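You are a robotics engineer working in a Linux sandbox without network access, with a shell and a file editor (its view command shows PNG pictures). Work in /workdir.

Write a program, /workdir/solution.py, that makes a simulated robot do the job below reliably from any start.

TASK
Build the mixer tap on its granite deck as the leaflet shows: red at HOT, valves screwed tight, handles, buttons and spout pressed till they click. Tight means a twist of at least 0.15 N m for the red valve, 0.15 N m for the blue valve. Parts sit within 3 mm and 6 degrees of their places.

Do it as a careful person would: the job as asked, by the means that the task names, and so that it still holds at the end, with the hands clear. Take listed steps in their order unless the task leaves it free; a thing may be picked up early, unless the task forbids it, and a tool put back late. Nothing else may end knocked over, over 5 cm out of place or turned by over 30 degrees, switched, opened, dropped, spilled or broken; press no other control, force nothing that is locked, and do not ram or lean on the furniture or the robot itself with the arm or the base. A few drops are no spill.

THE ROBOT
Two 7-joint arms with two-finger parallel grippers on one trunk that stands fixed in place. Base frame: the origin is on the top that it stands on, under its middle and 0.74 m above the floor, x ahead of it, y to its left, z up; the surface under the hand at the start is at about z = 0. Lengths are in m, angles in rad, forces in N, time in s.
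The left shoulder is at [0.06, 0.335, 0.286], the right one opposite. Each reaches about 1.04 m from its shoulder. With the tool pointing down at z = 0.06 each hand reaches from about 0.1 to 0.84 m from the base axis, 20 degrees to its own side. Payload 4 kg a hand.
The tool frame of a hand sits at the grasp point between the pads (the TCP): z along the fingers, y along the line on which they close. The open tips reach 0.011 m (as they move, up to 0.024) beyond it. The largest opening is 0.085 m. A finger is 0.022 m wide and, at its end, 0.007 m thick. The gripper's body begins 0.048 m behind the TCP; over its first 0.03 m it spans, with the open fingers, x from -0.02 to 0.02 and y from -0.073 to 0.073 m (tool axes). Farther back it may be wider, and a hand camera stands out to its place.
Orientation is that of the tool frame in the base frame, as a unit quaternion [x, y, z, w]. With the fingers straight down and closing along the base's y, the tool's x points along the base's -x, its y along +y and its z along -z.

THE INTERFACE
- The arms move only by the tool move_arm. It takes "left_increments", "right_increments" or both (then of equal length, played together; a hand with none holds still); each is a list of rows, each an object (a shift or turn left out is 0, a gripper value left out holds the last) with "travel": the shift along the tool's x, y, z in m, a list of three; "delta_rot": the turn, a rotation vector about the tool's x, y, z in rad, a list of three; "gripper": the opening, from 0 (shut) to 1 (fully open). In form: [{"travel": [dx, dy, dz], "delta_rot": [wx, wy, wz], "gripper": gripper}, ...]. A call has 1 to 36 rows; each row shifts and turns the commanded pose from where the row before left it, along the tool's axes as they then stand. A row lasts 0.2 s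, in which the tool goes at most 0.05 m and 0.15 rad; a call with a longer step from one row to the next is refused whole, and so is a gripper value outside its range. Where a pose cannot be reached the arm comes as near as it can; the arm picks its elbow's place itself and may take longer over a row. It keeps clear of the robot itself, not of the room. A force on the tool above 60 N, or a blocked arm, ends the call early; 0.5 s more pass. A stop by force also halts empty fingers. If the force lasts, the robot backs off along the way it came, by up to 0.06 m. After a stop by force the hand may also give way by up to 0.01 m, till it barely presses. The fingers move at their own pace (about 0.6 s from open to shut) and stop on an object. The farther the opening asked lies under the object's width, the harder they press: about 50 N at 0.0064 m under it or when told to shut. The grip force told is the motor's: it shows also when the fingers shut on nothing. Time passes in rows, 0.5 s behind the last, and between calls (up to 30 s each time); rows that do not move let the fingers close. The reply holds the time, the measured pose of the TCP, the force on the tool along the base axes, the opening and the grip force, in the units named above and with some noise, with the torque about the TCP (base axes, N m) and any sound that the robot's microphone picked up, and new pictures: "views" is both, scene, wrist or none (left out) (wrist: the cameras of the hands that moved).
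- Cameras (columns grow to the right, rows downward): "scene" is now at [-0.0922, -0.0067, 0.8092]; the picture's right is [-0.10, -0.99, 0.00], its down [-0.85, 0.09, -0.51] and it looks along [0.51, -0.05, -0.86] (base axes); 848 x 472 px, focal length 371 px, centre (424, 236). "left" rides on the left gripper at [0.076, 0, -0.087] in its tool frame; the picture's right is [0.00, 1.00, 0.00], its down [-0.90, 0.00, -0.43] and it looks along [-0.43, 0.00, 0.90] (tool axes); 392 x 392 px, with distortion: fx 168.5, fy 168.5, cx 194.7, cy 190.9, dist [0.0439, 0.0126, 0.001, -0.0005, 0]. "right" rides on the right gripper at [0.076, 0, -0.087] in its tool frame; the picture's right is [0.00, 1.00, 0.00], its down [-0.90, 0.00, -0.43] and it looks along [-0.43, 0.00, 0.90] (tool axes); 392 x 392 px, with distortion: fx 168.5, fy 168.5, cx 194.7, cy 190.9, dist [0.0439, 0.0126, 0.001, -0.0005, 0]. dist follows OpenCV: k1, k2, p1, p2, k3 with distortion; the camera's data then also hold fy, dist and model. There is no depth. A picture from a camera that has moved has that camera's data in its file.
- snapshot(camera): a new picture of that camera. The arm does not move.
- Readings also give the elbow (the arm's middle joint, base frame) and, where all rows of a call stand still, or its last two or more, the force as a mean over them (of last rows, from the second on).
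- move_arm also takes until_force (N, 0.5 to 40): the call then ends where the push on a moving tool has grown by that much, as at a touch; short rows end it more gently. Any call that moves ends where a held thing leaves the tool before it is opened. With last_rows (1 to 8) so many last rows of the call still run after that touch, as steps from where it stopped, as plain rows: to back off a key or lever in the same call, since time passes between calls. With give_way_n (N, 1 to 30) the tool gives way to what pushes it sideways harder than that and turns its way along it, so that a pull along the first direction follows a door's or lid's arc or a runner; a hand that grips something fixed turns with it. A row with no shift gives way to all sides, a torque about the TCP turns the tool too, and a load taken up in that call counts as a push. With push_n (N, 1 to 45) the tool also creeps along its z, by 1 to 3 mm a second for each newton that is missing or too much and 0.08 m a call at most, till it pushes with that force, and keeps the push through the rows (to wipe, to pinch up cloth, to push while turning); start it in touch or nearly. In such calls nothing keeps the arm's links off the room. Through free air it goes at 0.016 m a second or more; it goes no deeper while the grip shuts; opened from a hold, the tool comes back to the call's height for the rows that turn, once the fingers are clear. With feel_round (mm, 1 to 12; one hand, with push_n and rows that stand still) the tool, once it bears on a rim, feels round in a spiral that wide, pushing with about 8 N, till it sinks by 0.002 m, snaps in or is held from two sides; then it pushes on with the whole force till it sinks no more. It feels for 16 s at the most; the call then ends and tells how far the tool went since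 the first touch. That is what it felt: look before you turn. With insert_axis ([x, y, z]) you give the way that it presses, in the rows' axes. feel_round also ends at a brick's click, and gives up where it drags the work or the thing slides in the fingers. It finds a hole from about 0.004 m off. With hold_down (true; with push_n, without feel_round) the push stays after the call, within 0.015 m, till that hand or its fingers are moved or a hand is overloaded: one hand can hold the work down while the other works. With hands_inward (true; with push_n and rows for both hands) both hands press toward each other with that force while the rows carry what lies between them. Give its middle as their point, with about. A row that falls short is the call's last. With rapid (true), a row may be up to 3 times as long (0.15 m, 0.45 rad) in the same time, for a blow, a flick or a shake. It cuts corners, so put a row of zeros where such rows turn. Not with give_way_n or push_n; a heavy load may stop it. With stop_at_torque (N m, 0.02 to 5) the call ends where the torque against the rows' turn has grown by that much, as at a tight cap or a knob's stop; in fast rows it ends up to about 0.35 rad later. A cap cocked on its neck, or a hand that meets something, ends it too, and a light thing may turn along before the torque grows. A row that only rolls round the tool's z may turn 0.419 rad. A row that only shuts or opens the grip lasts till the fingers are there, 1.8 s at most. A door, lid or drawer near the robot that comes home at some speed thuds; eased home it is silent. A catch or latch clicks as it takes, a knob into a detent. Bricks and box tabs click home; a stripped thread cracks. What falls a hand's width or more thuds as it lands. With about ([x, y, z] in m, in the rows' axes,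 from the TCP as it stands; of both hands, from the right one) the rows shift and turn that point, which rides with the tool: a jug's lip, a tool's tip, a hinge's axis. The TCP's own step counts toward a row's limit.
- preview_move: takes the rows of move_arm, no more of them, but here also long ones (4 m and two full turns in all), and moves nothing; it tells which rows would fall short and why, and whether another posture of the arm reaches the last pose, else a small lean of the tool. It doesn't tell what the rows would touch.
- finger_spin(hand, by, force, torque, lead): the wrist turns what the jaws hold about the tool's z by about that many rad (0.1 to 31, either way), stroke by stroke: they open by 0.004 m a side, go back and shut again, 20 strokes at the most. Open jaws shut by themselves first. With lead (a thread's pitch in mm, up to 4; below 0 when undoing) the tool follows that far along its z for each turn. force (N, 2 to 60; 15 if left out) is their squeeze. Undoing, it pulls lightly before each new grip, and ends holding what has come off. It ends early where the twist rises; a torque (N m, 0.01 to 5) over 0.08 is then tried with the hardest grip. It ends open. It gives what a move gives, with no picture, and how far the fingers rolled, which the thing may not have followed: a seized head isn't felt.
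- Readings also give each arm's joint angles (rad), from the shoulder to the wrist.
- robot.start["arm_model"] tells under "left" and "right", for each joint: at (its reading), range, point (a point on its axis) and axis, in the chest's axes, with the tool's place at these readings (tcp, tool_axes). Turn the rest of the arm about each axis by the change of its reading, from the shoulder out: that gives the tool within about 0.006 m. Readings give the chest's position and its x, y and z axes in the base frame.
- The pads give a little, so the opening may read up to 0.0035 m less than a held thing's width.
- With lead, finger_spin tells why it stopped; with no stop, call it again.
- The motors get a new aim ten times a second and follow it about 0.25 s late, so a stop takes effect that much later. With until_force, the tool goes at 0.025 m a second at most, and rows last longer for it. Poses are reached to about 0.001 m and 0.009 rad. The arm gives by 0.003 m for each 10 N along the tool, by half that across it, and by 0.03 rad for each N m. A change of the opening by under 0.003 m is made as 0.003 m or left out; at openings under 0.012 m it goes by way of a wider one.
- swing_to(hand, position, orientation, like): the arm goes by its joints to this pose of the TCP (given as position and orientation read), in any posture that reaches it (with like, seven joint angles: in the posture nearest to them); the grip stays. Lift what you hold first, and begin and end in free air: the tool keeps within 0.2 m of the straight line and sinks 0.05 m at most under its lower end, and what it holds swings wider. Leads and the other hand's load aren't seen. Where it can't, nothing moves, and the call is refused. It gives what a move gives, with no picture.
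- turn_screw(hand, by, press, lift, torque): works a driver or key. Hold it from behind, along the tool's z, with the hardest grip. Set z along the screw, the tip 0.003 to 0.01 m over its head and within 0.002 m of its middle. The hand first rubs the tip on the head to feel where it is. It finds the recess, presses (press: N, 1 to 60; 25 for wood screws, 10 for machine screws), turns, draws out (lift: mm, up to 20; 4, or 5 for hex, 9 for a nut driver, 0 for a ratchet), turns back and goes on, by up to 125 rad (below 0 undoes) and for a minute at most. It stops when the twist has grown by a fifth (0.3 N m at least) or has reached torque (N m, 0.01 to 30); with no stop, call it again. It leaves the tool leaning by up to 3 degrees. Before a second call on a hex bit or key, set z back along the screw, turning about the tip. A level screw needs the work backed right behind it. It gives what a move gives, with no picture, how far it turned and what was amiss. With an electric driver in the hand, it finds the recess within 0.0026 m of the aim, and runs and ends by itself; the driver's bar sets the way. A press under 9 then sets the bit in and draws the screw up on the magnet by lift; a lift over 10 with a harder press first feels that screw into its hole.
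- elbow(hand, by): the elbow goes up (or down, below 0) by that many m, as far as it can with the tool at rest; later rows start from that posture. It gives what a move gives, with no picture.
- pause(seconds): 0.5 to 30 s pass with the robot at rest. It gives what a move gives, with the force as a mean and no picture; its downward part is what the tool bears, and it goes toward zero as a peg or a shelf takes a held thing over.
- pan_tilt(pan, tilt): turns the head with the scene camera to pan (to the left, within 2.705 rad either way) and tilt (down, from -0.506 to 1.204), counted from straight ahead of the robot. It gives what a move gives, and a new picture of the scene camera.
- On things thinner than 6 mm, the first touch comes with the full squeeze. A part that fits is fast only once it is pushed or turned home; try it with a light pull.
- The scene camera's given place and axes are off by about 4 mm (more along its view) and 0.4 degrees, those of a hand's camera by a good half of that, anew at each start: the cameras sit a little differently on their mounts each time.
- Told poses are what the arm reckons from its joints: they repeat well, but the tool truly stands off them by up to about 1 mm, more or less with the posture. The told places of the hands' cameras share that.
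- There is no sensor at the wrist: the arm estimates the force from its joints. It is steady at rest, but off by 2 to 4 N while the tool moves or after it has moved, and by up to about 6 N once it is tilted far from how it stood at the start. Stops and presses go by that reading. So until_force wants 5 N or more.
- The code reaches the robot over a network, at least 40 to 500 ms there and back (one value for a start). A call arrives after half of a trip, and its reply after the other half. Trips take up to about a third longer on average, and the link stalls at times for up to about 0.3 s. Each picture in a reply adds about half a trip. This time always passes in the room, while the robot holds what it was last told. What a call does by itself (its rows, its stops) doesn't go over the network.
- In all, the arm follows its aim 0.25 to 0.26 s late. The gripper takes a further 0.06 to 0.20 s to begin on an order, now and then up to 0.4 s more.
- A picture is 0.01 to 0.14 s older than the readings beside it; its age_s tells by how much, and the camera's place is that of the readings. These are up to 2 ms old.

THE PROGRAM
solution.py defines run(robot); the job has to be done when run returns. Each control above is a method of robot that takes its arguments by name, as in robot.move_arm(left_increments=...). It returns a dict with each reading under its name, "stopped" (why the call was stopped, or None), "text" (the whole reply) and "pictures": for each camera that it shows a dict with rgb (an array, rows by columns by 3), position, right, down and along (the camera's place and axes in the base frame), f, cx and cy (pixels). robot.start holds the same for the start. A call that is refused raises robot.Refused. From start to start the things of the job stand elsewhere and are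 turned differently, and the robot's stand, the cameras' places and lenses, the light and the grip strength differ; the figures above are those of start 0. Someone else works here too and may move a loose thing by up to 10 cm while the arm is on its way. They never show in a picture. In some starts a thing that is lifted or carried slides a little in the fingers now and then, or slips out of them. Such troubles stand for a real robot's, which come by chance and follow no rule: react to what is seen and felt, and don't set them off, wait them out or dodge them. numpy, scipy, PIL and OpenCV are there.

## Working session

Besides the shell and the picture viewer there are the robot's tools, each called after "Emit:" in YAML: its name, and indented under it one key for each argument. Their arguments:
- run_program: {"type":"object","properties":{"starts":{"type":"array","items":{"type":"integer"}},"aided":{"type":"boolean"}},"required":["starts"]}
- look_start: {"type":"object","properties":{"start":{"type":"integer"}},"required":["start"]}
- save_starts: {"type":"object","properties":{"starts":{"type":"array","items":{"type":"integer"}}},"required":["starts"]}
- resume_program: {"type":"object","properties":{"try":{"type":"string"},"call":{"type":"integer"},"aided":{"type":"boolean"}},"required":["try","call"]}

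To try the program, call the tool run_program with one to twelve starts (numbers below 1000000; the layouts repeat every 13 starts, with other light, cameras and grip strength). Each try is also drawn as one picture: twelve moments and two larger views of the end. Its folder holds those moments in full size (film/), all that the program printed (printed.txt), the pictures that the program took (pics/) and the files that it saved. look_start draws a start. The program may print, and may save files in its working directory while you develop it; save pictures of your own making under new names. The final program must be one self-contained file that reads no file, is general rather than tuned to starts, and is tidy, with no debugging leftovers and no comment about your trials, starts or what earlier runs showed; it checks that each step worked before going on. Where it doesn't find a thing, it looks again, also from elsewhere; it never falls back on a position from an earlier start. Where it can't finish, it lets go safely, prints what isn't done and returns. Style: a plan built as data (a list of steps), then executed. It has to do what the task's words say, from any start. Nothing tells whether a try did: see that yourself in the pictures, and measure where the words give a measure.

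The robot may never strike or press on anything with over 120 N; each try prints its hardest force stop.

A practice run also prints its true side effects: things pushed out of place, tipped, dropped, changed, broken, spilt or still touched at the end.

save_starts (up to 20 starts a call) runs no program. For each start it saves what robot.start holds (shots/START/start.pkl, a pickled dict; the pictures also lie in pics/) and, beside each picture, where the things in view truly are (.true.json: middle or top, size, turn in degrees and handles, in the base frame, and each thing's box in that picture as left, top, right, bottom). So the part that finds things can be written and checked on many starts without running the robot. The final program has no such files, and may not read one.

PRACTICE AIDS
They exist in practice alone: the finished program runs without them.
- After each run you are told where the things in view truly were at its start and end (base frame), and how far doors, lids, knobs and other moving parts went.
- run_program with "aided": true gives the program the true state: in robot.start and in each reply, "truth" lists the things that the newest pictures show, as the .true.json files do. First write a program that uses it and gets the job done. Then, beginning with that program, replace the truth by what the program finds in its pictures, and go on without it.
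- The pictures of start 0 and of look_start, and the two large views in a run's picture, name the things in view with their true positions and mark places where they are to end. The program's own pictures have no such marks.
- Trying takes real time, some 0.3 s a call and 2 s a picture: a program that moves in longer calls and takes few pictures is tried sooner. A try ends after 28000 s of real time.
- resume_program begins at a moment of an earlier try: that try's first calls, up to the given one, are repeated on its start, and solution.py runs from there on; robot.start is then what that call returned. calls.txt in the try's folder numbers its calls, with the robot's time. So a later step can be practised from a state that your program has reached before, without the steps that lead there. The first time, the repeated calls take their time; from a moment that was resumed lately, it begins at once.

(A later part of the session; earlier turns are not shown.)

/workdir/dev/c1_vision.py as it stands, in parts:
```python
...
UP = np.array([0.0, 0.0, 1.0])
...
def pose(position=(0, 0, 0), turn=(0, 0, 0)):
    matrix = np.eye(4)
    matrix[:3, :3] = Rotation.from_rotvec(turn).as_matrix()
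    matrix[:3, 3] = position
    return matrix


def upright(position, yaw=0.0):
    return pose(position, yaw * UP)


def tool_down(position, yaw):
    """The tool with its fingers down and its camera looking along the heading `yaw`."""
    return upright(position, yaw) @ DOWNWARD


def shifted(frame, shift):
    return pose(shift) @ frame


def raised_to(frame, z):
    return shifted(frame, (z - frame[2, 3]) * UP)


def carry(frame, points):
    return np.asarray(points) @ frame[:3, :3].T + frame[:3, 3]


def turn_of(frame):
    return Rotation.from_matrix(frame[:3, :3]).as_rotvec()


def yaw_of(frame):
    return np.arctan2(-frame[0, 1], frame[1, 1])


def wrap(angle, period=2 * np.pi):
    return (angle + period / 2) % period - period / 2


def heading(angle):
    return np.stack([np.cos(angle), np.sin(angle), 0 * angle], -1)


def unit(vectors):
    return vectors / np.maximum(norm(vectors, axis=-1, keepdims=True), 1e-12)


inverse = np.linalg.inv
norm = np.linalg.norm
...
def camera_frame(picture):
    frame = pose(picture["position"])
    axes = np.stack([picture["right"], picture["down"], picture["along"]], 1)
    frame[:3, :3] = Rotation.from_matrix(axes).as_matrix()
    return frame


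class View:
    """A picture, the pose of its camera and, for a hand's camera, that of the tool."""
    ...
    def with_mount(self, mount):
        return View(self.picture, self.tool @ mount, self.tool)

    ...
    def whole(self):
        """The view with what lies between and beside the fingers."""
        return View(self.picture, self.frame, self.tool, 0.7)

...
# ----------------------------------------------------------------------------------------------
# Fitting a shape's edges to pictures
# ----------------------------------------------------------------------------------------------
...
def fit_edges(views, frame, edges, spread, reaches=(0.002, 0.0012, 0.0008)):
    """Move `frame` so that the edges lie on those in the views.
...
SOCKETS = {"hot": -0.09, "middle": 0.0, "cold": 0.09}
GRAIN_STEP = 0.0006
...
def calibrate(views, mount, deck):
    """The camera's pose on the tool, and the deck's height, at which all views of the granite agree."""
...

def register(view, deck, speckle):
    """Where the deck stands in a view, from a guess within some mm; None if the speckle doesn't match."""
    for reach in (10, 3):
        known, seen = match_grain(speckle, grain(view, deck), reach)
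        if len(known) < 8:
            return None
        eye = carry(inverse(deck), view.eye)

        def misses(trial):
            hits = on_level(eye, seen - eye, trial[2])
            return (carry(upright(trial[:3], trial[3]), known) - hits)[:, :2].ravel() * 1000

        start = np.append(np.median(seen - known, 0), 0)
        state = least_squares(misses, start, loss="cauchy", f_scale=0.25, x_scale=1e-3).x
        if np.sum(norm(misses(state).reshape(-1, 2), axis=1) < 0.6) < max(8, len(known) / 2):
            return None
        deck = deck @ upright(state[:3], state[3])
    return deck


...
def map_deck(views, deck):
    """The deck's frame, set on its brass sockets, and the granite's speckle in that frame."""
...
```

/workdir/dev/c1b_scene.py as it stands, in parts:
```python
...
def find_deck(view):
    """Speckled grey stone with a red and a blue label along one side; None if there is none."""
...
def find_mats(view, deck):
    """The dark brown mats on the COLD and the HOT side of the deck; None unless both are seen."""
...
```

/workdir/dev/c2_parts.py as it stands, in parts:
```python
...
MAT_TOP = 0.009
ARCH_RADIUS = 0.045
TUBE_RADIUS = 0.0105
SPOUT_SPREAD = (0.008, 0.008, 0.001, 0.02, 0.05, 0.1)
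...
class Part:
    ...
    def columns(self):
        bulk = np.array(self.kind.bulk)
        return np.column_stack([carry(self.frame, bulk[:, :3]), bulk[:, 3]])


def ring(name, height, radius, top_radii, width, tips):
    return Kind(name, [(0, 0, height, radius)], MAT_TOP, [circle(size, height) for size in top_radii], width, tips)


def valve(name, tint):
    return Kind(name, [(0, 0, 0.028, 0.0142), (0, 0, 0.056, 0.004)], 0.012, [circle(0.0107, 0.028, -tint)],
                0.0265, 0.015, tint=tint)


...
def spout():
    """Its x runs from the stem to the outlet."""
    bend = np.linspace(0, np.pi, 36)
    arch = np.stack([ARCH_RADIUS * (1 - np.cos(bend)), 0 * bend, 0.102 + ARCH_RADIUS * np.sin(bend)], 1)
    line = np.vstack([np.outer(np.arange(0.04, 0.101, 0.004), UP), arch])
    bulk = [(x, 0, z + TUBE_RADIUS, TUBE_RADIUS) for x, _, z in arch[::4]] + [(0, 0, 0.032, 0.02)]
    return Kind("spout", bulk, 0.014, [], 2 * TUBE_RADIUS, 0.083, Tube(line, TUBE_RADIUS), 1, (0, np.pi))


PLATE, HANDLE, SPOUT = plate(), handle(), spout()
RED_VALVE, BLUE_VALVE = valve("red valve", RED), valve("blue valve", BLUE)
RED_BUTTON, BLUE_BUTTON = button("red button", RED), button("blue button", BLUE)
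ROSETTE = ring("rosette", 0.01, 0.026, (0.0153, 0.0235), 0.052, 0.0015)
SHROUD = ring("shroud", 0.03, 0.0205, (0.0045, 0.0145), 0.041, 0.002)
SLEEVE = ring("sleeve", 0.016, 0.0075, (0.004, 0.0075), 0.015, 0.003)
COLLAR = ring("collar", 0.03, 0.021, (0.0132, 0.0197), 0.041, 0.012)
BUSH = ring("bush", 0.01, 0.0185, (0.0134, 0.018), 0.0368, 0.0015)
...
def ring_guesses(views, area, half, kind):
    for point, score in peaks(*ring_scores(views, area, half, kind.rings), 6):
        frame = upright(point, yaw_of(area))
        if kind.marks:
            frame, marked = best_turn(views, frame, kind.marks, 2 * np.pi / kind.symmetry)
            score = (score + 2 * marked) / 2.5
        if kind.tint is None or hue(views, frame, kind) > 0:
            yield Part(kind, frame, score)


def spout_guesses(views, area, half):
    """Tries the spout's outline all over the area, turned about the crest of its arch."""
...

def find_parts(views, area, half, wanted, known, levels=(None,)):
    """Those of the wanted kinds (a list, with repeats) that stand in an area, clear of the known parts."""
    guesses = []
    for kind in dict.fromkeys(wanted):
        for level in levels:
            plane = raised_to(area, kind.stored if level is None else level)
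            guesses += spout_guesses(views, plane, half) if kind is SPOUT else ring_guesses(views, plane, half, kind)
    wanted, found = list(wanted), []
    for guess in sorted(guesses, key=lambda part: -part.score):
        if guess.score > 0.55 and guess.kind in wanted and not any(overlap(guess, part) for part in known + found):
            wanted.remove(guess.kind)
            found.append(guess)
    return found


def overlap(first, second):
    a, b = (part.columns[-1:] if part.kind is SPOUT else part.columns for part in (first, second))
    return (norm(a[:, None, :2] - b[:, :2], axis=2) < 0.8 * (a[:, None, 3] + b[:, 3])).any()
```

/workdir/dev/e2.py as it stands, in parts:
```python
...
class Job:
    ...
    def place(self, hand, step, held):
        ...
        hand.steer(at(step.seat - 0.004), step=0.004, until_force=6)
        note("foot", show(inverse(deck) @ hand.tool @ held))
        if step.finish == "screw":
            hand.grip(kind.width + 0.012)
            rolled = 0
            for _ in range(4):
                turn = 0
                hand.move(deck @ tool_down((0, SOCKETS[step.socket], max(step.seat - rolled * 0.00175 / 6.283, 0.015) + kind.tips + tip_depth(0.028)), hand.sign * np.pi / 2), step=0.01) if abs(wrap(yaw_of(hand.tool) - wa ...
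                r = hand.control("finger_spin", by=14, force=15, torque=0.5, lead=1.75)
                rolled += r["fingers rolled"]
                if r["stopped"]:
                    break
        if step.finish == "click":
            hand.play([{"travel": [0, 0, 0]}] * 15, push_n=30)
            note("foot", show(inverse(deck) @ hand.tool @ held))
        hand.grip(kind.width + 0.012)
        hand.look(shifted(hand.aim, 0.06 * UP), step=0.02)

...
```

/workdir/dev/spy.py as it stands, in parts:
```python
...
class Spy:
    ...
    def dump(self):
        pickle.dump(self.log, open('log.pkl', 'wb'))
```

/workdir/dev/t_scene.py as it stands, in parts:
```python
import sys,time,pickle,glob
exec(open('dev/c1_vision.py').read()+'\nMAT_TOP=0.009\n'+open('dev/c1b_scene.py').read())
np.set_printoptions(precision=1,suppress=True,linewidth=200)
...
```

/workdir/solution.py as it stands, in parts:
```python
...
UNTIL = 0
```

```bash
cd /workdir; python3 - <<'E'
s=open('dev/c2_parts.py').read()
old=s[s.index('def find_parts'):s.index('def overlap')]
new='''def guess_parts(views, area, half, kinds, levels=(None,)):
    """Parts that may stand in an area: as they are laid out, or with their feet at the given levels."""
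    guesses = []
    for kind in dict.fromkeys(kinds):
        for level in levels:
            plane = raised_to(area, kind.stored if level is None else level)
            guesses += spout_guesses(views, plane, half) if kind is SPOUT else ring_guesses(views, plane, half, kind)
    return guesses


def choose_parts(guesses, wanted, known):
    """The best guesses for the wanted kinds (a list, with repeats) that stand clear of each other and the known."""
    wanted, found = list(wanted), []
    for guess in sorted(guesses, key=lambda part: -part.score):
        if guess.score > 0.55 and guess.kind in wanted and not any(overlap(guess, part) for part in known + found):
            wanted.remove(guess.kind)
            found.append(guess)
    return found


'''
s=s.replace(old,new).replace('(score + 2 * marked) / 2.5','(score + 2 * marked) / 2.2')
s=s.replace('''                0.0265, 0.015, tint=tint)''','''                0.0265, 0.015, grip_yaws=tuple(np.radians(np.arange(30, 360, 60))), tint=tint)''')
s=s.replace('2 * TUBE_RADIUS, 0.083,','2 * TUBE_RADIUS, 0.093,')
s=s.replace('''        bulk = np.array(self.kind.bulk)
        return np.column_stack([carry(self.frame, bulk[:, :3]), bulk[:, 3]])''','''        return carry_columns(self.frame, self.kind.bulk)''')
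s=s.replace('''def ring(name''','''def carry_columns(frame, columns):
    columns = np.array(columns)
    return np.column_stack([carry(frame, columns[:, :3]), columns[:, 3]])


def ring(name''')
open('dev/c2_parts.py','w').write(s)
s=open('dev/c1_vision.py').read()
s=s.replace('''def register(view, deck, speckle):
    """Where the deck stands in a view, from a guess within some mm; None if the speckle doesn't match."""
    for reach in (10, 3):''','''def register(view, deck, speckle, within=0.006):
    """Where the deck stands in a view, from a guess that is about right; None if the speckle doesn't match."""
    for reach in (round(within / GRAIN_STEP), 3):''')
open('dev/c1_vision.py','w').write(s)
E
cat > dev/c3_hand.py <<'E'


# ----------------------------------------------------------------------------------------------
# A hand
# ----------------------------------------------------------------------------------------------

FULL_WIDTH = 0.085
TOOL_LENGTH = 0.31  # from the wrist to the TCP
CAMERA_BEHIND = 0.076
REACH = (0.255, 0.705)  # from the shoulder to the wrist, with the elbow clear of its stops
ROLL_RANGE = 2.5  # how far the hand may roll either way from looking at its own shoulder
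LEANS = sorted(np.arange(-0.8, 0.81, 0.02), key=abs)
PARK_POSTURE = [-0.5, 0.25, 0.0, 1.35, 0.0, 1.55, 1.57]
STILL = {"travel": [0, 0, 0]}


def tip_depth(width):
    """How far the fingertips reach beyond the TCP at an opening."""
    return np.sqrt(0.05715 ** 2 - (width / 2 - 0.0049) ** 2) - 0.0317


def hand_outline(width):
    """Discs that cover the hand from below, in its tool frame: x, y, z, radius."""
    tip, side = tip_depth(width), width / 2
    finger = [(x, side + 0.0035, tip, 0.004) for x in (-0.007, 0.007)]
    finger += [(x, side + 0.006, tip - 0.015, 0.006) for x in (-0.005, 0.005)]
    finger += [(0, side + 0.013, tip - 0.032, 0.013), (0, 0.035 + side / 2, -0.02, 0.015),
               (0, 0.047 + side / 4, -0.04, 0.016)]
    body = [(0, 0, -0.048, 0.025), (0, 0, -0.078, 0.046), (0.085, 0, -0.08, 0.02), (0.04, 0, -0.13, 0.06),
            (0, 0, -0.25, 0.07)]
    return np.vstack([finger, np.multiply(finger, (1, -1, 1, 1)), body])


def gaps(tool, outline, columns):
    """How far each disc of an outline lies beside, and how far over, each upright column."""
    discs = carry_columns(tool, outline)[:, None]
    return norm(discs[..., :2] - columns[:, :2], axis=2) - discs[..., 3] - columns[:, 3], discs[..., 2] - columns[:, 2]


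def clearance(tool, outline, columns):
    return np.maximum(*gaps(tool, outline, columns)).min()


def lifted_clear(tool, outline, columns, margin=0.012):
    beside, over = gaps(tool, outline, columns)
    return shifted(tool, np.max(margin - over, where=beside < margin, initial=0) * UP)


def between(start, goal, share):
    change = inverse(start) @ goal
    return start @ pose(change[:3, 3] * share, turn_of(change) * share)


def rows_along(way, step, turn=0.14):
    rows = []
    for start, goal in zip(way, way[1:]):
        change = inverse(start) @ goal
        shift, spin = change[:3, 3], turn_of(change)
        count = int(np.ceil(max(norm(shift) / step, norm(spin) / turn) - 1e-4))
        rows += [{"travel": (shift @ pose(turn=spin * i / count)[:3, :3] / count).tolist(),
                  "delta_rot": (spin / count).tolist()} for i in range(count)]
    return rows


class Hand:
    """An arm: its last readings, the pose that it was last sent to (`aim`) and its camera."""

    def __init__(self, robot, side):
        self.robot, self.side = robot, side
        self.sign = 1 if side == "left" else -1
        self.shoulder = np.add(robot.start["chest position"], robot.start["arm_model"][side]["point"][1])
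        self.heard = ""
        self.read(robot.start)
        self.aim = self.tool
        self.mount = inverse(self.tool) @ camera_frame(robot.start["pictures"][side])
        self.calibrated = False

    def read(self, reply):
        turn = Rotation.from_quat(reply[f"{self.side}_orientation"]).as_rotvec()
        self.tool = pose(reply[f"{self.side}_position"], turn)
        self.width = reply[f"{self.side}_grip_width"]
        self.heard += str(reply.get("heard", ""))
        self.reply = reply

    def control(self, name, **arguments):
        """Run one of the robot's own controls, after which the aim is wherever the tool stands."""
        self.read(getattr(self.robot, name)(hand=self.side, **arguments))
        self.aim = self.tool
        return self.reply

    def play(self, rows, views="none", **options):
        """Run rows. Tells whether they ran to their end."""
        while rows:
            batch, rows = rows[:36], rows[36:]
            self.read(self.robot.move_arm(**{f"{self.side}_increments": batch},
                                          views="none" if rows else views, **options))
            if self.reply["stopped"]:
                break
        off = inverse(self.aim) @ self.tool
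        self.aim = between(self.aim, self.tool, 0.3 if norm(turn_of(off)) < 0.03 else 1)
        if self.reply["stopped"] or norm(off[:3, 3]) > 0.003:
            self.aim[:3, 3] = self.tool[:3, 3]
        return not self.reply["stopped"]

    def move(self, *goals, width=None, step=0.045, still=0, **options):
        rows = rows_along([self.aim, *goals], step)
        rows += [STILL] * (still if rows else max(still, 1))
        if width is not None:
            rows[0] = {**rows[0], "gripper": float(np.clip(width / FULL_WIDTH, 0, 1))}
        self.aim = (self.aim, *goals)[-1]
        return self.play(rows, **options)

    def grip(self, width, **options):
        return self.play([{"gripper": float(np.clip(width / FULL_WIDTH, 0, 1))}], **options)

    def steer(self, goal, **options):
        """Go a short way to `goal`, making up for how far the tool stands off its aim."""
        return self.move(shifted(goal, self.aim[:3, 3] - self.tool[:3, 3]), **options)

    def rise(self, by, **options):
        return self.move(shifted(self.aim, by * UP), step=0.015, **options)

    def push(self, force, rows=15, **options):
        """Press straight down with a force."""
        return self.play([STILL] * rows, push_n=force, insert_axis=(-self.tool[2, :3]).tolist(), **options)

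    def view(self):
        if self.side not in self.reply["pictures"]:
            self.move(views="wrist")
        return View(self.reply["pictures"][self.side], self.tool @ self.mount, self.tool)

    def look(self, *goals, **options):
        self.move(*goals, still=1, views="wrist", **options)
        return self.view()

    def bearing(self, point):
        x, y, _ = self.shoulder - point
        return np.arctan2(y, x)

    def roll(self, tool):
        """How far the hand is rolled from looking at its own shoulder."""
        return wrap(yaw_of(tool) - self.bearing(carry(tool, (0, 0, -TOOL_LENGTH))))

    def present_roll(self):
        by_joint = -self.sign * self.reply[f"{self.side}_joint angles"][6]
        return by_joint + wrap(self.roll(self.aim) - by_joint)

    def reaches(self, tool):
        return REACH[0] <= norm(carry(tool, (0, 0, -TOOL_LENGTH)) - self.shoulder) <= REACH[1]

    def manages(self, tool):
        return self.reaches(tool) and abs(self.roll(tool)) < ROLL_RANGE

    def in_reach(self, tool):
        """The pose, leant to or from the shoulder as far as the arm needs to reach it."""
        axis = unit(np.cross(UP, self.shoulder - tool[:3, 3]))
        leant = (pose(tool[:3, 3], lean * axis) @ shifted(tool, -tool[:3, 3]) for lean in LEANS)
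        return next(filter(self.reaches, leant), tool)

    def route(self, goal, outline, columns, start=None):
        """Up, across just clear of the columns and down to `goal`, rolling the way that the wrist allows."""
        rolls = self.present_roll() if start is None else self.roll(start), self.roll(goal)
        start = self.aim if start is None else start
        way = [start, goal]
        if abs(rolls[1] - rolls[0]) > 1 or norm((goal - start)[:3, 3]) > 0.1:
            middle = (start[:3, 3] + goal[:3, 3]) / 2
            way.insert(1, tool_down(middle, self.bearing(middle) + np.mean(rolls)))
        for height in np.arange(0.05, 0.45, 0.01):
            across = [self.in_reach(raised_to(point, max(point[2, 3], height))) for point in way]
            passed = (between(a, b, share) for a, b in zip(across, across[1:]) for share in np.linspace(0, 1, 12))
            if all(clearance(tool, outline, columns) > 0.011 for tool in passed):
                break
        return across + [goal]

    def can_follow(self, way):
        rows = rows_along([self.aim, *way], 2.0, 3.0) or [STILL]
        try:
            return "fall short" not in self.robot.preview_move(**{f"{self.side}_increments": rows})["text"]
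        except self.robot.Refused:
            return False

    def park(self):
        rest = tool_down((0.42, 0.54 * self.sign, 0.40), self.sign * (np.pi / 2 + 0.5))
        self.move(self.in_reach(raised_to(self.aim, max(self.aim[2, 3], 0.38))))
        self.control("swing_to", position=rest[:3, 3].tolist(),
                     orientation=Rotation.from_matrix(rest[:3, :3]).as_quat().tolist(), like=PARK_POSTURE)
        self.aim = rest
E
cat > dev/c4_job.py <<'E'


# ----------------------------------------------------------------------------------------------
# The plan, in the leaflet's order. Heights are those of a part's foot over the granite.
# ----------------------------------------------------------------------------------------------

@dataclass(eq=False)
class Step:
    kind: Kind
    socket: str
    entry: float  # where it meets what it goes on or into
    seat: float  # where it ends
    finish: str = "lay"
    proud: float = 0.0  # how far over its seat it stands before it is screwed or pressed home

    def __str__(self):
        return f"{self.kind.name} ({self.socket})"

    def frame(self, deck, height, turn=0.0):
        return deck @ upright((0, SOCKETS[self.socket], height), turn)


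PLAN = [
    Step(PLATE, "middle", 0.05, 0.0),
    Step(RED_VALVE, "hot", 0.027, 0.015, "screw", 0.007),
    Step(BLUE_VALVE, "cold", 0.027, 0.015, "screw", 0.007),
    Step(ROSETTE, "hot", 0.071, 0.01),
    Step(ROSETTE, "cold", 0.071, 0.01),
    Step(SHROUD, "hot", 0.071, 0.02),
    Step(SHROUD, "cold", 0.071, 0.02),
    Step(SLEEVE, "hot", 0.071, 0.05),
    Step(SLEEVE, "cold", 0.071, 0.05),
    Step(HANDLE, "hot", 0.071, 0.05, "click", 0.0015),
    Step(HANDLE, "cold", 0.071, 0.05, "click", 0.0015),
    Step(RED_BUTTON, "hot", 0.084, 0.077, "click", 0.0015),
    Step(BLUE_BUTTON, "cold", 0.084, 0.077, "click", 0.0015),
    Step(COLLAR, "middle", 0.05, 0.01),
    Step(BUSH, "middle", 0.05, 0.04),
    Step(SPOUT, "middle", 0.05, 0.031, "click", 0.004),
]

THREAD_PITCH = 0.00175
TIGHT = 0.5  # N m
HOVER = 0.01
GRIP_LEANS = (0, 0.08, -0.08, 0.16, -0.16, 0.25, -0.25, 0.35, -0.35)
SURVEY_HALF = (0.19, 0.14)
SURVEY_SPOTS = ((0.09, -0.03), (-0.02, 0.04), (-0.07, -0.04))
DECK_COLUMNS = ([(x, y, 0, 0.026) for x in np.linspace(-0.06, 0.06, 4) for y in np.linspace(-0.12, 0.12, 7)]
                + [(0, y, 0.027 if y else 0.05, 0.0145) for y in SOCKETS.values()])
LEAFLET_COLUMNS = [(-0.21, y, 0.27, 0.03) for y in np.linspace(-0.21, 0.21, 12)]


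class Setback(Exception):
    """Something went otherwise than planned; the step may be tried again."""


@dataclass
class Load:
    """A part in the fingers."""
    part: Part
    held: np.ndarray  # its frame in the tool frame
    seen: np.ndarray  # the same, as the camera first saw it there


class Job:
    def __init__(self, robot):
        self.robot = robot
        self.hands = [Hand(robot, side) for side in ("left", "right")]
        self.hand = self.load = self.deck = self.speckle = self.mats = None
        self.loose, self.done = [], []

    # ---- The room

    def head_view(self, pan=0.0):
        self.use(None)
        picture = self.robot.pan_tilt(pan=pan, tilt=0.95)["pictures"]["scene"]
        return View(picture, camera_frame(picture))

    def overview(self):
        for pan in (0.0, -0.3, 0.3):
            view = self.head_view(pan)
            deck = find_deck(view)
            mats = None if deck is None else find_mats(view, deck)
            if mats:
                return deck, mats
        raise Setback("the deck and the mats are not in sight")

    def columns(self, but=None):
        """All that a hand has to keep clear of."""
        cold, hot = (mat[:3, 3] for mat in self.mats)
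        row = upright((cold + hot) / 2, np.arctan2(*(cold - hot)[:2] * (-1, 1)))
        fitted = [Part(step.kind, step.frame(self.deck, step.seat)) for step in self.done]
        return np.vstack([carry_columns(self.deck, DECK_COLUMNS), carry_columns(row, LEAFLET_COLUMNS)]
                         + [part.columns for part in self.loose + fitted if part is not but])

    def around(self, step):
        """The columns that stand up round a socket."""
        columns = self.columns()
        apart = norm(columns[:, :2] - step.frame(self.deck, 0)[:2, 3], axis=1)
        return columns[(apart > 0.01) & (columns[:, 2] > self.deck[2, 3] + 0.012)]

    def outline(self, width=FULL_WIDTH, kind=None, held=None):
        if self.load:
            width, kind, held = self.hand.width, self.load.part.kind, self.load.held
        feet = [] if kind is None else [carry_columns(held, np.multiply(kind.bulk, (1, 1, 0, 1)))]
        return np.vstack([hand_outline(width), *feet])

    # ---- Moving about

    def use(self, hand):
        """Work with one hand, the other parked. A hand's camera is calibrated when it is first needed."""
        if self.hand not in (None, hand):
            self.hand.park()
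        self.hand = hand
        if hand and not hand.calibrated:
            self.learn_deck()

    def hand_for(self, *frames):
        def strain(hand):
            spans = [norm(frame[:2, 3] - hand.shoulder[:2]) for frame in frames]
            return max(max(spans) - 0.62, 0.3 - min(spans), 0) + 0.05 * (hand is not self.hand)
        return min(self.hands, key=strain)

    def look_from(self, *choices, width=None):
        """A view from the first of these poses that the arm can get to, raised where it has to be."""
        outline, columns = self.outline(), self.columns()
        for tool in choices:
            tool = lifted_clear(self.hand.in_reach(lifted_clear(tool, outline, columns)), outline, columns)
            way = self.hand.route(tool, outline, columns)
            if abs(self.hand.roll(tool)) < ROLL_RANGE and self.hand.can_follow(way):
                return self.hand.look(*way, width=width)
        raise Setback("the arm can't get to where it has to look from")

    def look_down(self, spot, yaw, z=0.2):
        """A view with the camera over a spot, headed as nearly along `yaw` as the arm allows."""
        yaws = yaw + np.array([0, np.pi, 0.6, -0.6, 1.2, -1.2, 1.8, -1.8])
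        return self.look_from(*(tool_down((*(spot + CAMERA_BEHIND * heading(turned))[:2], z), turned) for turned in yaws),
                              width=None if self.load else FULL_WIDTH)

    # ---- The deck

    def learn_deck(self):
        hand = self.hand
        views = []
        for y, z, yaw, tilt in ((0.04, 0.2, 0, (0, 0)), (0.09, 0.08, 0, (0, 0)), (-0.09, 0.08, 0, (0, 0)),
                                (0, 0.08, -0.5, (0, 0)), (0, 0.08, 0.5, (0, 0)), (0, 0.08, 1.5, (0, 0)),
                                (0, 0.095, 0.5, (0.3, 0)), (0, 0.095, 0, (-0.3, 0)), (0, 0.095, 0, (0, 0.3)),
                                (0, 0.095, 0, (0, -0.3))):
            tools = [self.deck @ tool_down((0, y * hand.sign, z), hand.sign * (side + yaw)) @ pose(turn=(*tilt, 0))
                     for side in (np.pi / 2, -np.pi / 2)]
            views.append(self.look_from(*tools, width=FULL_WIDTH))
        found = calibrate(views, hand.mount, self.deck)
        if found is None:
            raise Setback("the views of the granite don't agree")
        hand.mount, deck = found
        if self.speckle is None:
            fit, speckle = map_deck([view.with_mount(hand.mount) for view in views], deck)
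            note("deck", show(fit.frame), round(fit.support, 2))
            if fit.support < 0.35:
                raise Setback("the deck's sockets are not seen")
            self.deck, self.speckle = fit.frame, speckle
        hand.calibrated = True

    def sight_deck(self, view):
        """Set the deck where a view shows it. Tells how far that is from where it was thought to be."""
        for within in (0.006, 0.03):
            seen = register(view, self.deck, self.speckle, within)
            if seen is not None:
                note("deck", show(inverse(self.deck) @ seen))
                before, self.deck = self.deck, raised_to(seen, self.deck[2, 3])
                return norm(carry(before, (0, 0.1, 0)) - carry(self.deck, (0, 0.1, 0)))
        return None

    def seek_deck(self):
        hand = self.hand
        for _ in range(2):
            if self.sight_deck(self.look_down(self.deck[:3, 3], yaw_of(hand.aim), 0.24)) is not None:
                return
            self.deck = raised_to(self.overview()[0], self.deck[2, 3])
            self.use(hand)
        raise Setback("the deck is not found")

    # ---- Finding the parts

    def missing(self):
        kinds = [step.kind for step in PLAN if step not in self.done]
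        for part in self.loose:
            kinds.remove(part.kind)
        return kinds

    def survey(self, area, levels=(None,)):
        self.use(self.hand_for(area, self.deck))
        outward = np.sign(carry(inverse(self.deck), area[:3, 3])[1])
        views = [self.look_down(carry(area, (x, y * outward, 0)), yaw_of(area) + outward * np.pi / 2)
                 for x, y in SURVEY_SPOTS]
        return guess_parts(views, area, SURVEY_HALF, self.missing(), levels)

    def prepare(self):
        self.deck, self.mats = self.overview()
        self.loose += choose_parts(sum(map(self.survey, self.mats), []), self.missing(), self.loose)
        note("found", [(p.kind.name, mm(p.frame[:2, 3]).round().tolist(), round(float(p.score), 2)) for p in self.loose], "missing", [k.name for k in self.missing()])

    def find(self, kind, last_seen):
        """A loose part of a kind, looked for again where none is known."""
        areas = [upright(last_seen[:3, 3], yaw_of(self.deck) + turn) for turn in (0, np.pi / 2) if last_seen is not None]
        for area in [None] + areas + self.mats:
            if area is not None:
                self.loose += choose_parts(self.survey(area, (None, MAT_TOP, 0.0)), self.missing(), self.loose)
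                note("found", [(p.kind.name, mm(p.frame[:3, 3]).round().tolist(), round(float(p.score), 2)) for p in self.loose if p.kind is kind])
            parts = [part for part in self.loose if part.kind is kind]
            if parts:
                return max(parts, key=lambda part: carry(inverse(self.deck), part.frame[:3, 3])[0])
        raise Setback("it is not found")

    def inspect(self, part, grasp):
        """Set a part's frame from close views, ending with the open fingers over it."""
        kind, hand = part.kind, self.hand
        opening = kind.width + 0.016
        if kind is SPOUT:
            middle = carry(part.frame, (ARCH_RADIUS, 0, 0))
            views = [self.look_down(middle + side * part.frame[:3, 1], yaw_of(part.frame) - np.sign(side) * np.pi / 2, 0.19).whole()
                     for side in (-0.07, 0.07)]
            spread, reaches = SPOUT_SPREAD, (0.004, 0.002, 0.0012, 0.0008)
        else:
            views = [self.look_from(*(raised_to(part.frame @ grasp @ pose((x, y, 0)), 0.1 + part.frame[2, 3])
                                      for x, y in ((-0.06, 0.03), (-0.06, -0.03), (0, 0.05), (0, -0.05))))]
            spread, reaches = (0.005, 0.005, 0.0003, 0, 0, 0.05 if kind.marks else 0), (0.003, 0.002, 0.0012, 0.0008)
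        fit = fit_edges(views, part.frame, kind.edges, spread, reaches)
        note("A", show(inverse(part.frame) @ fit.frame), round(fit.support, 2))
        if fit.support < 0.35:
            return False
        part.frame = fit.frame
        hover = shifted(part.frame @ grasp, (kind.height - kind.tips + HOVER) * UP)
        way = hand.route(hover, self.outline(opening), self.columns(but=part))
        views.append(hand.look(*way, width=opening).whole())
        last = fit_edges(views[-1:], part.frame, kind.edges, np.minimum(spread, 0.002))
        fit = fit_edges(views, part.frame, kind.edges, np.minimum(spread, (0.002,) * 3 + (0.02,) * 3))
        note("B", show(inverse(part.frame) @ last.frame), round(last.support, 2), "AB", show(inverse(part.frame) @ fit.frame), round(fit.support, 2))
        part.frame = fit.frame
        return last.support > 0.2

    # ---- Choosing how to carry a part

    def transfers(self, part, step):
        """Ways to take a part to its place: their cost, the hand, the tool's pose on the part, the part's turn."""
        kind = part.kind
        others, round_socket = self.columns(but=part), self.around(step)
        outline = hand_outline(kind.width + 0.016)

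        def cost(hand, tool, columns, lift):
            if not (hand.manages(tool) and hand.manages(shifted(tool, lift * UP))):
                return np.inf
            room = clearance(tool, outline, columns)
            return 0.1 * hand.roll(tool) ** 2 + 80 * max(0.008 - room, 0) + 400 * max(-room, 0)

        for hand, yaw, lean in itertools.product(self.hands, kind.grip_yaws, GRIP_LEANS):
            tips = tool_down((0, 0, kind.tips + 0.011 * abs(lean)), yaw)
            grasp = tips @ pose(turn=(0, lean, 0)) @ pose((0, 0, -tip_depth(kind.width)))
            taking = cost(hand, part.frame @ grasp, others, kind.height - kind.tips + HOVER)
            if taking == np.inf:
                continue
            taking += 4 * abs(lean) + 0.4 * (hand is not self.hand) + 1.0 * (not hand.calibrated)
            turns = np.linspace(0, 2 * np.pi, kind.symmetry or 12, endpoint=False)
            placing, turn = min((cost(hand, step.frame(self.deck, step.seat, turn) @ grasp, round_socket,
                                      step.entry - step.seat + HOVER) + 0.4 * np.cos(turn + yaw) ** 2, turn)
                                for turn in turns)
            if placing < np.inf:
                yield taking + placing, hand, grasp, turn

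    def choose_transfer(self, part, step):
        columns = self.columns(but=part)
        for cost, hand, grasp, turn in sorted(self.transfers(part, step), key=lambda way: way[0])[:40]:
            taken, seated = part.frame @ grasp, step.frame(self.deck, step.seat, turn) @ grasp
            outline = self.outline(part.kind.width, part.kind, inverse(grasp))
            if hand.can_follow(hand.route(taken, self.outline(), columns) + hand.route(seated, outline, columns, taken)):
                note("plan", hand.side, "cost", round(cost, 2), "grasp", round(np.degrees(yaw_of(grasp))), "lean", round(np.arccos(-grasp[2, 2]), 2), "turn", round(np.degrees(turn)), "room", mm(clearance(taken, hand_outline(part.kind.width + 0.016), columns)))
                return hand, grasp, turn
        raise Setback("no hand can take it to its place")

    # ---- Handling

    def holds(self):
        return abs(self.hand.width - self.load.part.kind.width) < 0.006

    def in_hand(self, view, kind, held):
        fit = fit_edges([view.whole()], view.tool @ held, kind.edges, (0.002, 0.002, 0.002, 0, 0, 0.02 if kind.marks else 0))
        note("in hand", show(inverse(view.tool @ held) @ fit.frame), round(fit.support, 2), truth_note(self, kind, view.tool @ held))
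        return inverse(view.tool) @ fit.frame

    def take(self, part, grasp):
        hand, kind = self.hand, part.kind
        if not (hand.steer(shifted(part.frame @ grasp, 0.004 * UP), step=0.005, until_force=10)
                and hand.steer(part.frame @ grasp)):
            raise Setback("the fingers met something on their way down")
        held = inverse(hand.tool) @ part.frame
        hand.grip(0, views="wrist")
        held = shifted(held, (0, -carry(held, (0, 0, kind.tips + 0.005))[1], 0))
        self.loose.remove(part)
        self.load = Load(part, held, self.in_hand(hand.view(), kind, held))
        if not self.holds():
            raise Setback("the fingers did not close on it")
        hand.rise(0.03)

    def height(self):
        """That of the held part's foot over the granite."""
        return (self.hand.tool @ self.load.held)[2, 3] - self.deck[2, 3]

    def insert(self, step, turn):
        hand, load = self.hand, self.load

        def at(height):
            return step.frame(self.deck, height, turn) @ inverse(load.held)

        for _ in range(4):
            view = hand.look(*hand.route(at(step.entry + HOVER), self.outline(), self.columns()))
            if not self.holds():
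                raise Setback("it slipped out of the fingers")
            moved = self.sight_deck(view)
            if moved is None:
                self.seek_deck()
            if moved is None or moved > 0.004:
                continue
            self.in_hand(view, step.kind, load.held)
            hand.steer(at(step.entry + 0.002))
            hand.steer(at(step.entry + 0.001))
            note("off", show(inverse(at(step.entry + 0.001)) @ hand.tool))
            hand.steer(at(step.seat - 0.004), step=0.004, until_force=6)
            note("foot", mm(self.height()))
            if self.height() > step.seat + step.proud + 0.0025:
                hand.push(12, 3, feel_round=5)
                note("foot", mm(self.height()))
            if self.height() < step.seat + step.proud + 0.0025:
                return
        raise Setback("it does not go into its place")

    def let_go(self):
        kind, self.load = self.load.part.kind, None
        self.hand.grip(min(self.hand.width + 0.014, FULL_WIDTH))
        self.hand.rise(kind.height - kind.tips + HOVER + 0.01, still=1, views="wrist")
        return self.hand.view()

    def click(self, step):
        hand = self.hand
        for force in (20, 32, 45):
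            if "snap" in hand.heard:
                return
            hand.push(force)
            note("foot", mm(self.height()))

    def screw(self, step):
        kind = step.kind
        self.use(self.hand_for(step.frame(self.deck, 0)))
        hand, turned = self.hand, 0.0
        for _ in range(12):
            height = max(step.seat + step.proud - THREAD_PITCH * turned / (2 * np.pi), step.seat)
            tcp = step.frame(self.deck, height + kind.tips + tip_depth(kind.width))[:3, 3]
            start = tool_down(tcp, hand.bearing(tcp) + 2 * np.pi / 3)
            hand.move(*hand.route(start, self.outline(0.042), self.around(step) if turned else self.columns()), width=0.042)
            hand.steer(start)
            reply = hand.control("finger_spin", by=4 * np.pi / 3, force=15, torque=TIGHT, lead=THREAD_PITCH * 1000)
            turned += reply["fingers rolled"]
            if reply["stopped"]:
                break
        note("turned", round(turned, 1))
        hand.grip(0.042)
        hand.rise(kind.height - kind.tips + HOVER, still=1, views="wrist")
        return hand.view()

    def check(self, step, view):
        self.sight_deck(view)
        place = step.frame(self.deck, step.seat)
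        fit = fit_edges([view.whole()], place, step.kind.edges, (0.0005, 0.0005, 0.002, 0, 0, 0.05 if step.kind.marks else 0))
        note("check", show(inverse(place) @ fit.frame), round(fit.support, 2), truth_note(self, step.kind, place))

    def fit(self, step):
        last_seen = None
        for _ in range(4):
            part = self.find(step.kind, last_seen)
            hand, grasp, turn = self.choose_transfer(part, step)
            self.use(hand)
            if self.inspect(part, grasp):
                break
            last_seen = part.frame
            self.loose.remove(part)
        else:
            raise Setback("it is not seen from close by")
        note("truth", truth_note(self, step.kind, part.frame))
        self.take(part, grasp)
        hand.heard = ""
        self.insert(step, turn)
        if step.finish == "click":
            self.click(step)
        view = self.let_go()
        if step.finish == "screw":
            view = self.screw(step)
        self.check(step, view)
        self.done.append(step)
E
cat > dev/c9_run.py <<'E'


def note(*a):
    SPY.note(*a)


def mm(x):
    return np.round(np.asarray(x) * 1000, 1)


def show(frame):
    return f"{mm(frame[:3, 3])} r{mm(turn_of(frame))}"


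def truth_note(job, kind, frame):
    T = [t for t in SPY.last.get('truth') or [] if t['name'].endswith(kind.name)]
    if not T:
        return ''
    mid = carry(frame, (0.04 if kind is SPOUT else 0, 0, kind.height / 2))
    t = min(T, key=lambda t: norm(np.array(t['centre']) - mid))
    return f"TRUE {mm((np.array(t['centre']) - mid) @ frame[:3, :3])} yaw {round(np.degrees(wrap(np.radians(t['yaw'] - 90) - yaw_of(frame), np.pi / 2)))} tilt {t['tilt']}"


NAMES = {k: v for k, v in globals().items() if isinstance(v, Kind)}
NAMES.update({f'step{i}': s for i, s in enumerate(PLAN)})


class Saver(pickle.Pickler):
    def persistent_id(self, o):
        if isinstance(o, Spy):
            return 'robot'
        if isinstance(o, dict) and 'pictures' in o and 'text' in o:
            return 'reply'
        if isinstance(o, (Kind, Step)):
            return next(k for k, v in NAMES.items() if v is o)
        if isinstance(o, (Job, Hand, Part, Load)) and False:
            return None


def flat(job):
    d = dict(job.__dict__)
    d['hands'] = [dict(h.__dict__) for h in job.hands]
    d['hand'] = None if job.hand is None else job.hand.side
    d['loose'] = [dict(p.__dict__) for p in job.loose]
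    return d


def state_key(r):
    return np.array(list(r['left_position']) + list(r['right_position']) + [r['t'] * 1e-3])


def save_state(job):
    os.makedirs('/workdir/state', exist_ok=True)
    name = f'/workdir/state/{os.path.basename(os.getcwd())}_{SPY.n}'
    np.save(name + '.npy', state_key(SPY.last))
    with open(name + '.pkl', 'wb') as f:
        Saver(f).dump((SPY.n, flat(job)))
    note('SAVED at call', SPY.n)


def load_state(robot):
    key = state_key(robot.start)
    name = min(glob.glob('/workdir/state/*.npy'), key=lambda f: norm(np.load(f) - key))
    u = pickle.Unpickler(open(name[:-4] + '.pkl', 'rb'))
    u.persistent_load = lambda k: robot if k == 'robot' else robot.start if k == 'reply' else NAMES[k]
    robot.n, d = u.load()
    print('resumed', name, norm(np.load(name) - key))
    job = Job.__new__(Job)
    job.__dict__.update(Job(robot).__dict__ if robot.start.get('pictures', {}).keys() >= {'left', 'right'} else {})
    job.__dict__.update(d)
    job.hands = []
    for h in d['hands']:
        hand = Hand.__new__(Hand)
        hand.__dict__.update(h)
        hand.read(robot.start)
        job.hands.append(hand)
    job.hand = next((h for h in job.hands if h.side == d['hand']), None)
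    job.loose = [Part(**p) for p in d['loose']]
    return job


def run(robot):
    global SPY
    robot = SPY = Spy(robot)
    try:
        if robot.start['t'] > 0:
            job = load_state(robot)
        else:
            job = Job(robot)
            for hand in job.hands:
                hand.park()
            job.prepare()
        for step in PLAN[len(job.done):UNTIL]:
            save_state(job)
            robot.tag = step.kind.name
            note('=====', step)
            job.fit(step)
        save_state(job)
        job.use(None)
    except Exception:
        note(traceback.format_exc())
        print(traceback.format_exc()[-300:])
    finally:
        robot.dump()
E
sed -i '1i import itertools' dev/c1_vision.py
cat > dev/mk.sh <<'E'
#!/bin/bash
# mk.sh until
cd /workdir; cat dev/c1_vision.py dev/c2_parts.py dev/c1b_scene.py dev/c3_hand.py dev/c4_job.py dev/spy.py dev/c9_run.py > solution.py; echo "UNTIL = ${1:-16}" >> solution.py; python3 -c "import solution"
E
dev/mk.sh; python3 -m pyflakes solution.py 2>&1 | head
```

```text
python3.13: No module named pyflakes
```

```bash
cd /workdir; python3 - <<'E'
s=open('dev/c4_job.py').read()
old=s[s.index('    def screw(self'):s.index('    def check(self')]
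new='''    def screw(self, step):
        kind = step.kind
        opening, above = kind.width + 0.016, kind.height - kind.tips + HOVER

        def stroke_start(hand, turned):
            height = max(step.seat + step.proud - THREAD_PITCH * turned / (2 * np.pi), step.seat)
            tcp = step.frame(self.deck, height + kind.tips + tip_depth(kind.width))[:3, 3]
            return tool_down(tcp, hand.bearing(tcp) + STROKE / 2)

        self.use(min(self.hands, key=lambda hand: (not hand.reaches(stroke_start(hand, 0)), hand is not self.hand)))
        hand, turned = self.hand, 0.0
        over = hand.in_reach(shifted(stroke_start(hand, 0), above * UP))
        hand.move(*hand.route(over, self.outline(), self.columns()), width=opening)
        for _ in range(12):
            start = stroke_start(hand, turned)
            hand.move(*hand.route(start, self.outline(opening), self.around(step)), step=0.015)
            hand.steer(start)
            reply = hand.control("finger_spin", by=STROKE, force=15, torque=TIGHT, lead=THREAD_PITCH * 1000)
            turned += reply["fingers rolled"]
            hand.grip(opening)
            if reply["stopped"]:
                break
        note("turned", round(turned, 1))
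        hand.rise(above, still=1, views="wrist")
        return hand.view()

'''
s=s.replace(old,new).replace('HOVER = 0.01\n','STROKE = 4 * np.pi / 3\nHOVER = 0.01\n')
open('dev/c4_job.py','w').write(s)
E
dev/mk.sh
```

```text
(no output)
```

Emit:
run_program:
  starts: [1,2]
  aided: true

```text
start 1: the program ran to its end; ended at 793 s after 342 calls; force stops 0; side effects: none; picture: runs/015_start1/film.png
truly, at the start (base frame, m): granite tap deck middle [0.441, -0.174, 0.062], turned 134.0 degrees; cover plate middle [0.712, -0.401, 0.022], turned -126.0 degrees; flat rosette middle [0.673, -0.233, 0.014], turned 144.0 degrees; bell shroud middle [0.374, 0.062, 0.024], turned 133.0 degrees; spline sleeve middle [0.327, 0.112, 0.017], turned 133.0 degrees; flat rosette middle [0.628, -0.294, 0.014], turned 144.0 degrees; bell shroud middle [0.323, 0.014, 0.024], turned 133.0 degrees; spline sleeve middle [0.283, 0.071, 0.017], turned 133.0 degrees; tall spout collar middle [0.589, -0.366, 0.024], turned 144.0 degrees; spout bush middle [0.575, -0.443, 0.014], turned 144.0 degrees; red valve middle [0.683, -0.33, 0.04], turned 144.0 degrees; cross handle middle [0.263, -0.031, 0.026], turned 133.0 degrees; red button middle [0.239, 0.118, 0.018], turned 133.0 degrees; blue valve middle [0.725, -0.274, 0.04], turned 144.0 degrees; cross handle middle [0.205, -0.087, 0.026], turned 133.0 degrees; blue button middle [0.28, 0.157, 0.018], turned 133.0 degrees
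truly, at the end (base frame, m): granite tap deck middle [0.441, -0.174, 0.062], turned 134.0 degrees; cover plate middle [0.442, -0.174, 0.078], turned 134.0 degrees; flat rosette middle [0.504, -0.238, 0.088], turned 75.0 degrees; bell shroud middle [0.504, -0.238, 0.108], turned 45.0 degrees; spline sleeve middle [0.504, -0.238, 0.131], turned 22.0 degrees; flat rosette middle [0.378, -0.11, 0.088], turned 134.0 degrees; bell shroud middle [0.378, -0.108, 0.108], turned 46.0 degrees; spline sleeve middle [0.379, -0.109, 0.131], turned 51.0 degrees; tall spout collar middle [0.44, -0.175, 0.098], turned 104.0 degrees; spout bush middle [0.441, -0.174, 0.118], turned 104.0 degrees; red valve middle [0.504, -0.238, 0.116], turned 74.0 degrees; cross handle middle [0.504, -0.238, 0.14], turned 45.0 degrees; red button middle [0.504, -0.238, 0.159], turned 15.0 degrees; blue valve middle [0.378, -0.109, 0.116], turned 104.0 degrees; cross handle middle [0.378, -0.109, 0.14], turned 44.0 degrees; blue button middle [0.378, -0.109, 0.159], turned 45.0 degrees
solution.py:1113: RuntimeWarning: invalid value encountered in arccos
  note("plan", hand.side, "cost", round(cost, 2), "grasp", round(np.degrees(yaw_of(grasp))), "lean", round(np.arccos(-grasp[2, 2]), 2), "turn", round(np.degrees(turn)), "room", mm(clearance(taken, hand_outline(part.kind.width + 0.016), columns)))

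start 2: the program ran to its end; ended at 138 s after 73 calls; force stops 0; side effects: none; picture: runs/015_start2/film.png
truly, at the start (base frame, m): granite tap deck middle [0.459, 0.005, 0.062], turned 69.0 degrees; cover plate middle [0.445, -0.397, 0.022], turned 173.0 degrees; flat rosette middle [0.572, -0.28, 0.014], turned 83.0 degrees; bell shroud middle [0.565, 0.217, 0.024], turned 90.0 degrees; spline sleeve middle [0.565, 0.285, 0.017], turned 90.0 degrees; flat rosette middle [0.498, -0.271, 0.014], turned 83.0 degrees; bell shroud middle [0.495, 0.217, 0.024], turned 90.0 degrees; spline sleeve middle [0.505, 0.285, 0.017], turned 90.0 degrees; tall spout collar middle [0.415, -0.272, 0.024], turned 83.0 degrees; spout bush middle [0.341, -0.298, 0.014], turned 83.0 degrees; red valve middle [0.493, -0.337, 0.04], turned 83.0 degrees; cross handle middle [0.42, 0.225, 0.026], turned 90.0 degrees; red button middle [0.505, 0.35, 0.018], turned 90.0 degrees; blue valve middle [0.562, -0.346, 0.04], turned 83.0 degrees; cross handle middle [0.34, 0.225, 0.026], turned 90.0 degrees; blue button middle [0.562, 0.35, 0.018], turned 90.0 degrees
truly, at the end (base frame, m): granite tap deck middle [0.456, 0.002, 0.062], turned 69.0 degrees; cover plate middle [0.456, 0.003, 0.09], turned -111.0 degrees; flat rosette middle [0.572, -0.28, 0.014], turned 83.0 degrees; bell shroud middle [0.565, 0.217, 0.024], turned 90.0 degrees; spline sleeve middle [0.565, 0.285, 0.017], turned 90.0 degrees; flat rosette middle [0.498, -0.271, 0.014], turned 83.0 degrees; bell shroud middle [0.495, 0.217, 0.024], turned 90.0 degrees; spline sleeve middle [0.505, 0.285, 0.017], turned 90.0 degrees; tall spout collar middle [0.415, -0.272, 0.024], turned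 83.0 degrees; spout bush middle [0.341, -0.298, 0.014], turned 83.0 degrees; red valve middle [0.493, -0.337, 0.04], turned 83.0 degrees; cross handle middle [0.42, 0.225, 0.026], turned 90.0 degrees; red button middle [0.505, 0.35, 0.018], turned 90.0 degrees; blue valve middle [0.562, -0.346, 0.04], turned 83.0 degrees; cross handle middle [0.34, 0.225, 0.026], turned 90.0 degrees; blue button middle [0.562, 0.35, 0.018], turned 90.0 degrees
.py", line 1382, in run
    job.fit(step)
    ~~~~~~~^^^^^^
  File "solution.py", line 1234, in fit
    self.insert(step, turn)
    ~~~~~~~~~~~^^^^^^^^^^^^
  File "solution.py", line 1154, in insert
    raise Setback("it slipped out of the fingers")
<run_path>.Setback: it slipped out of the fingers
```

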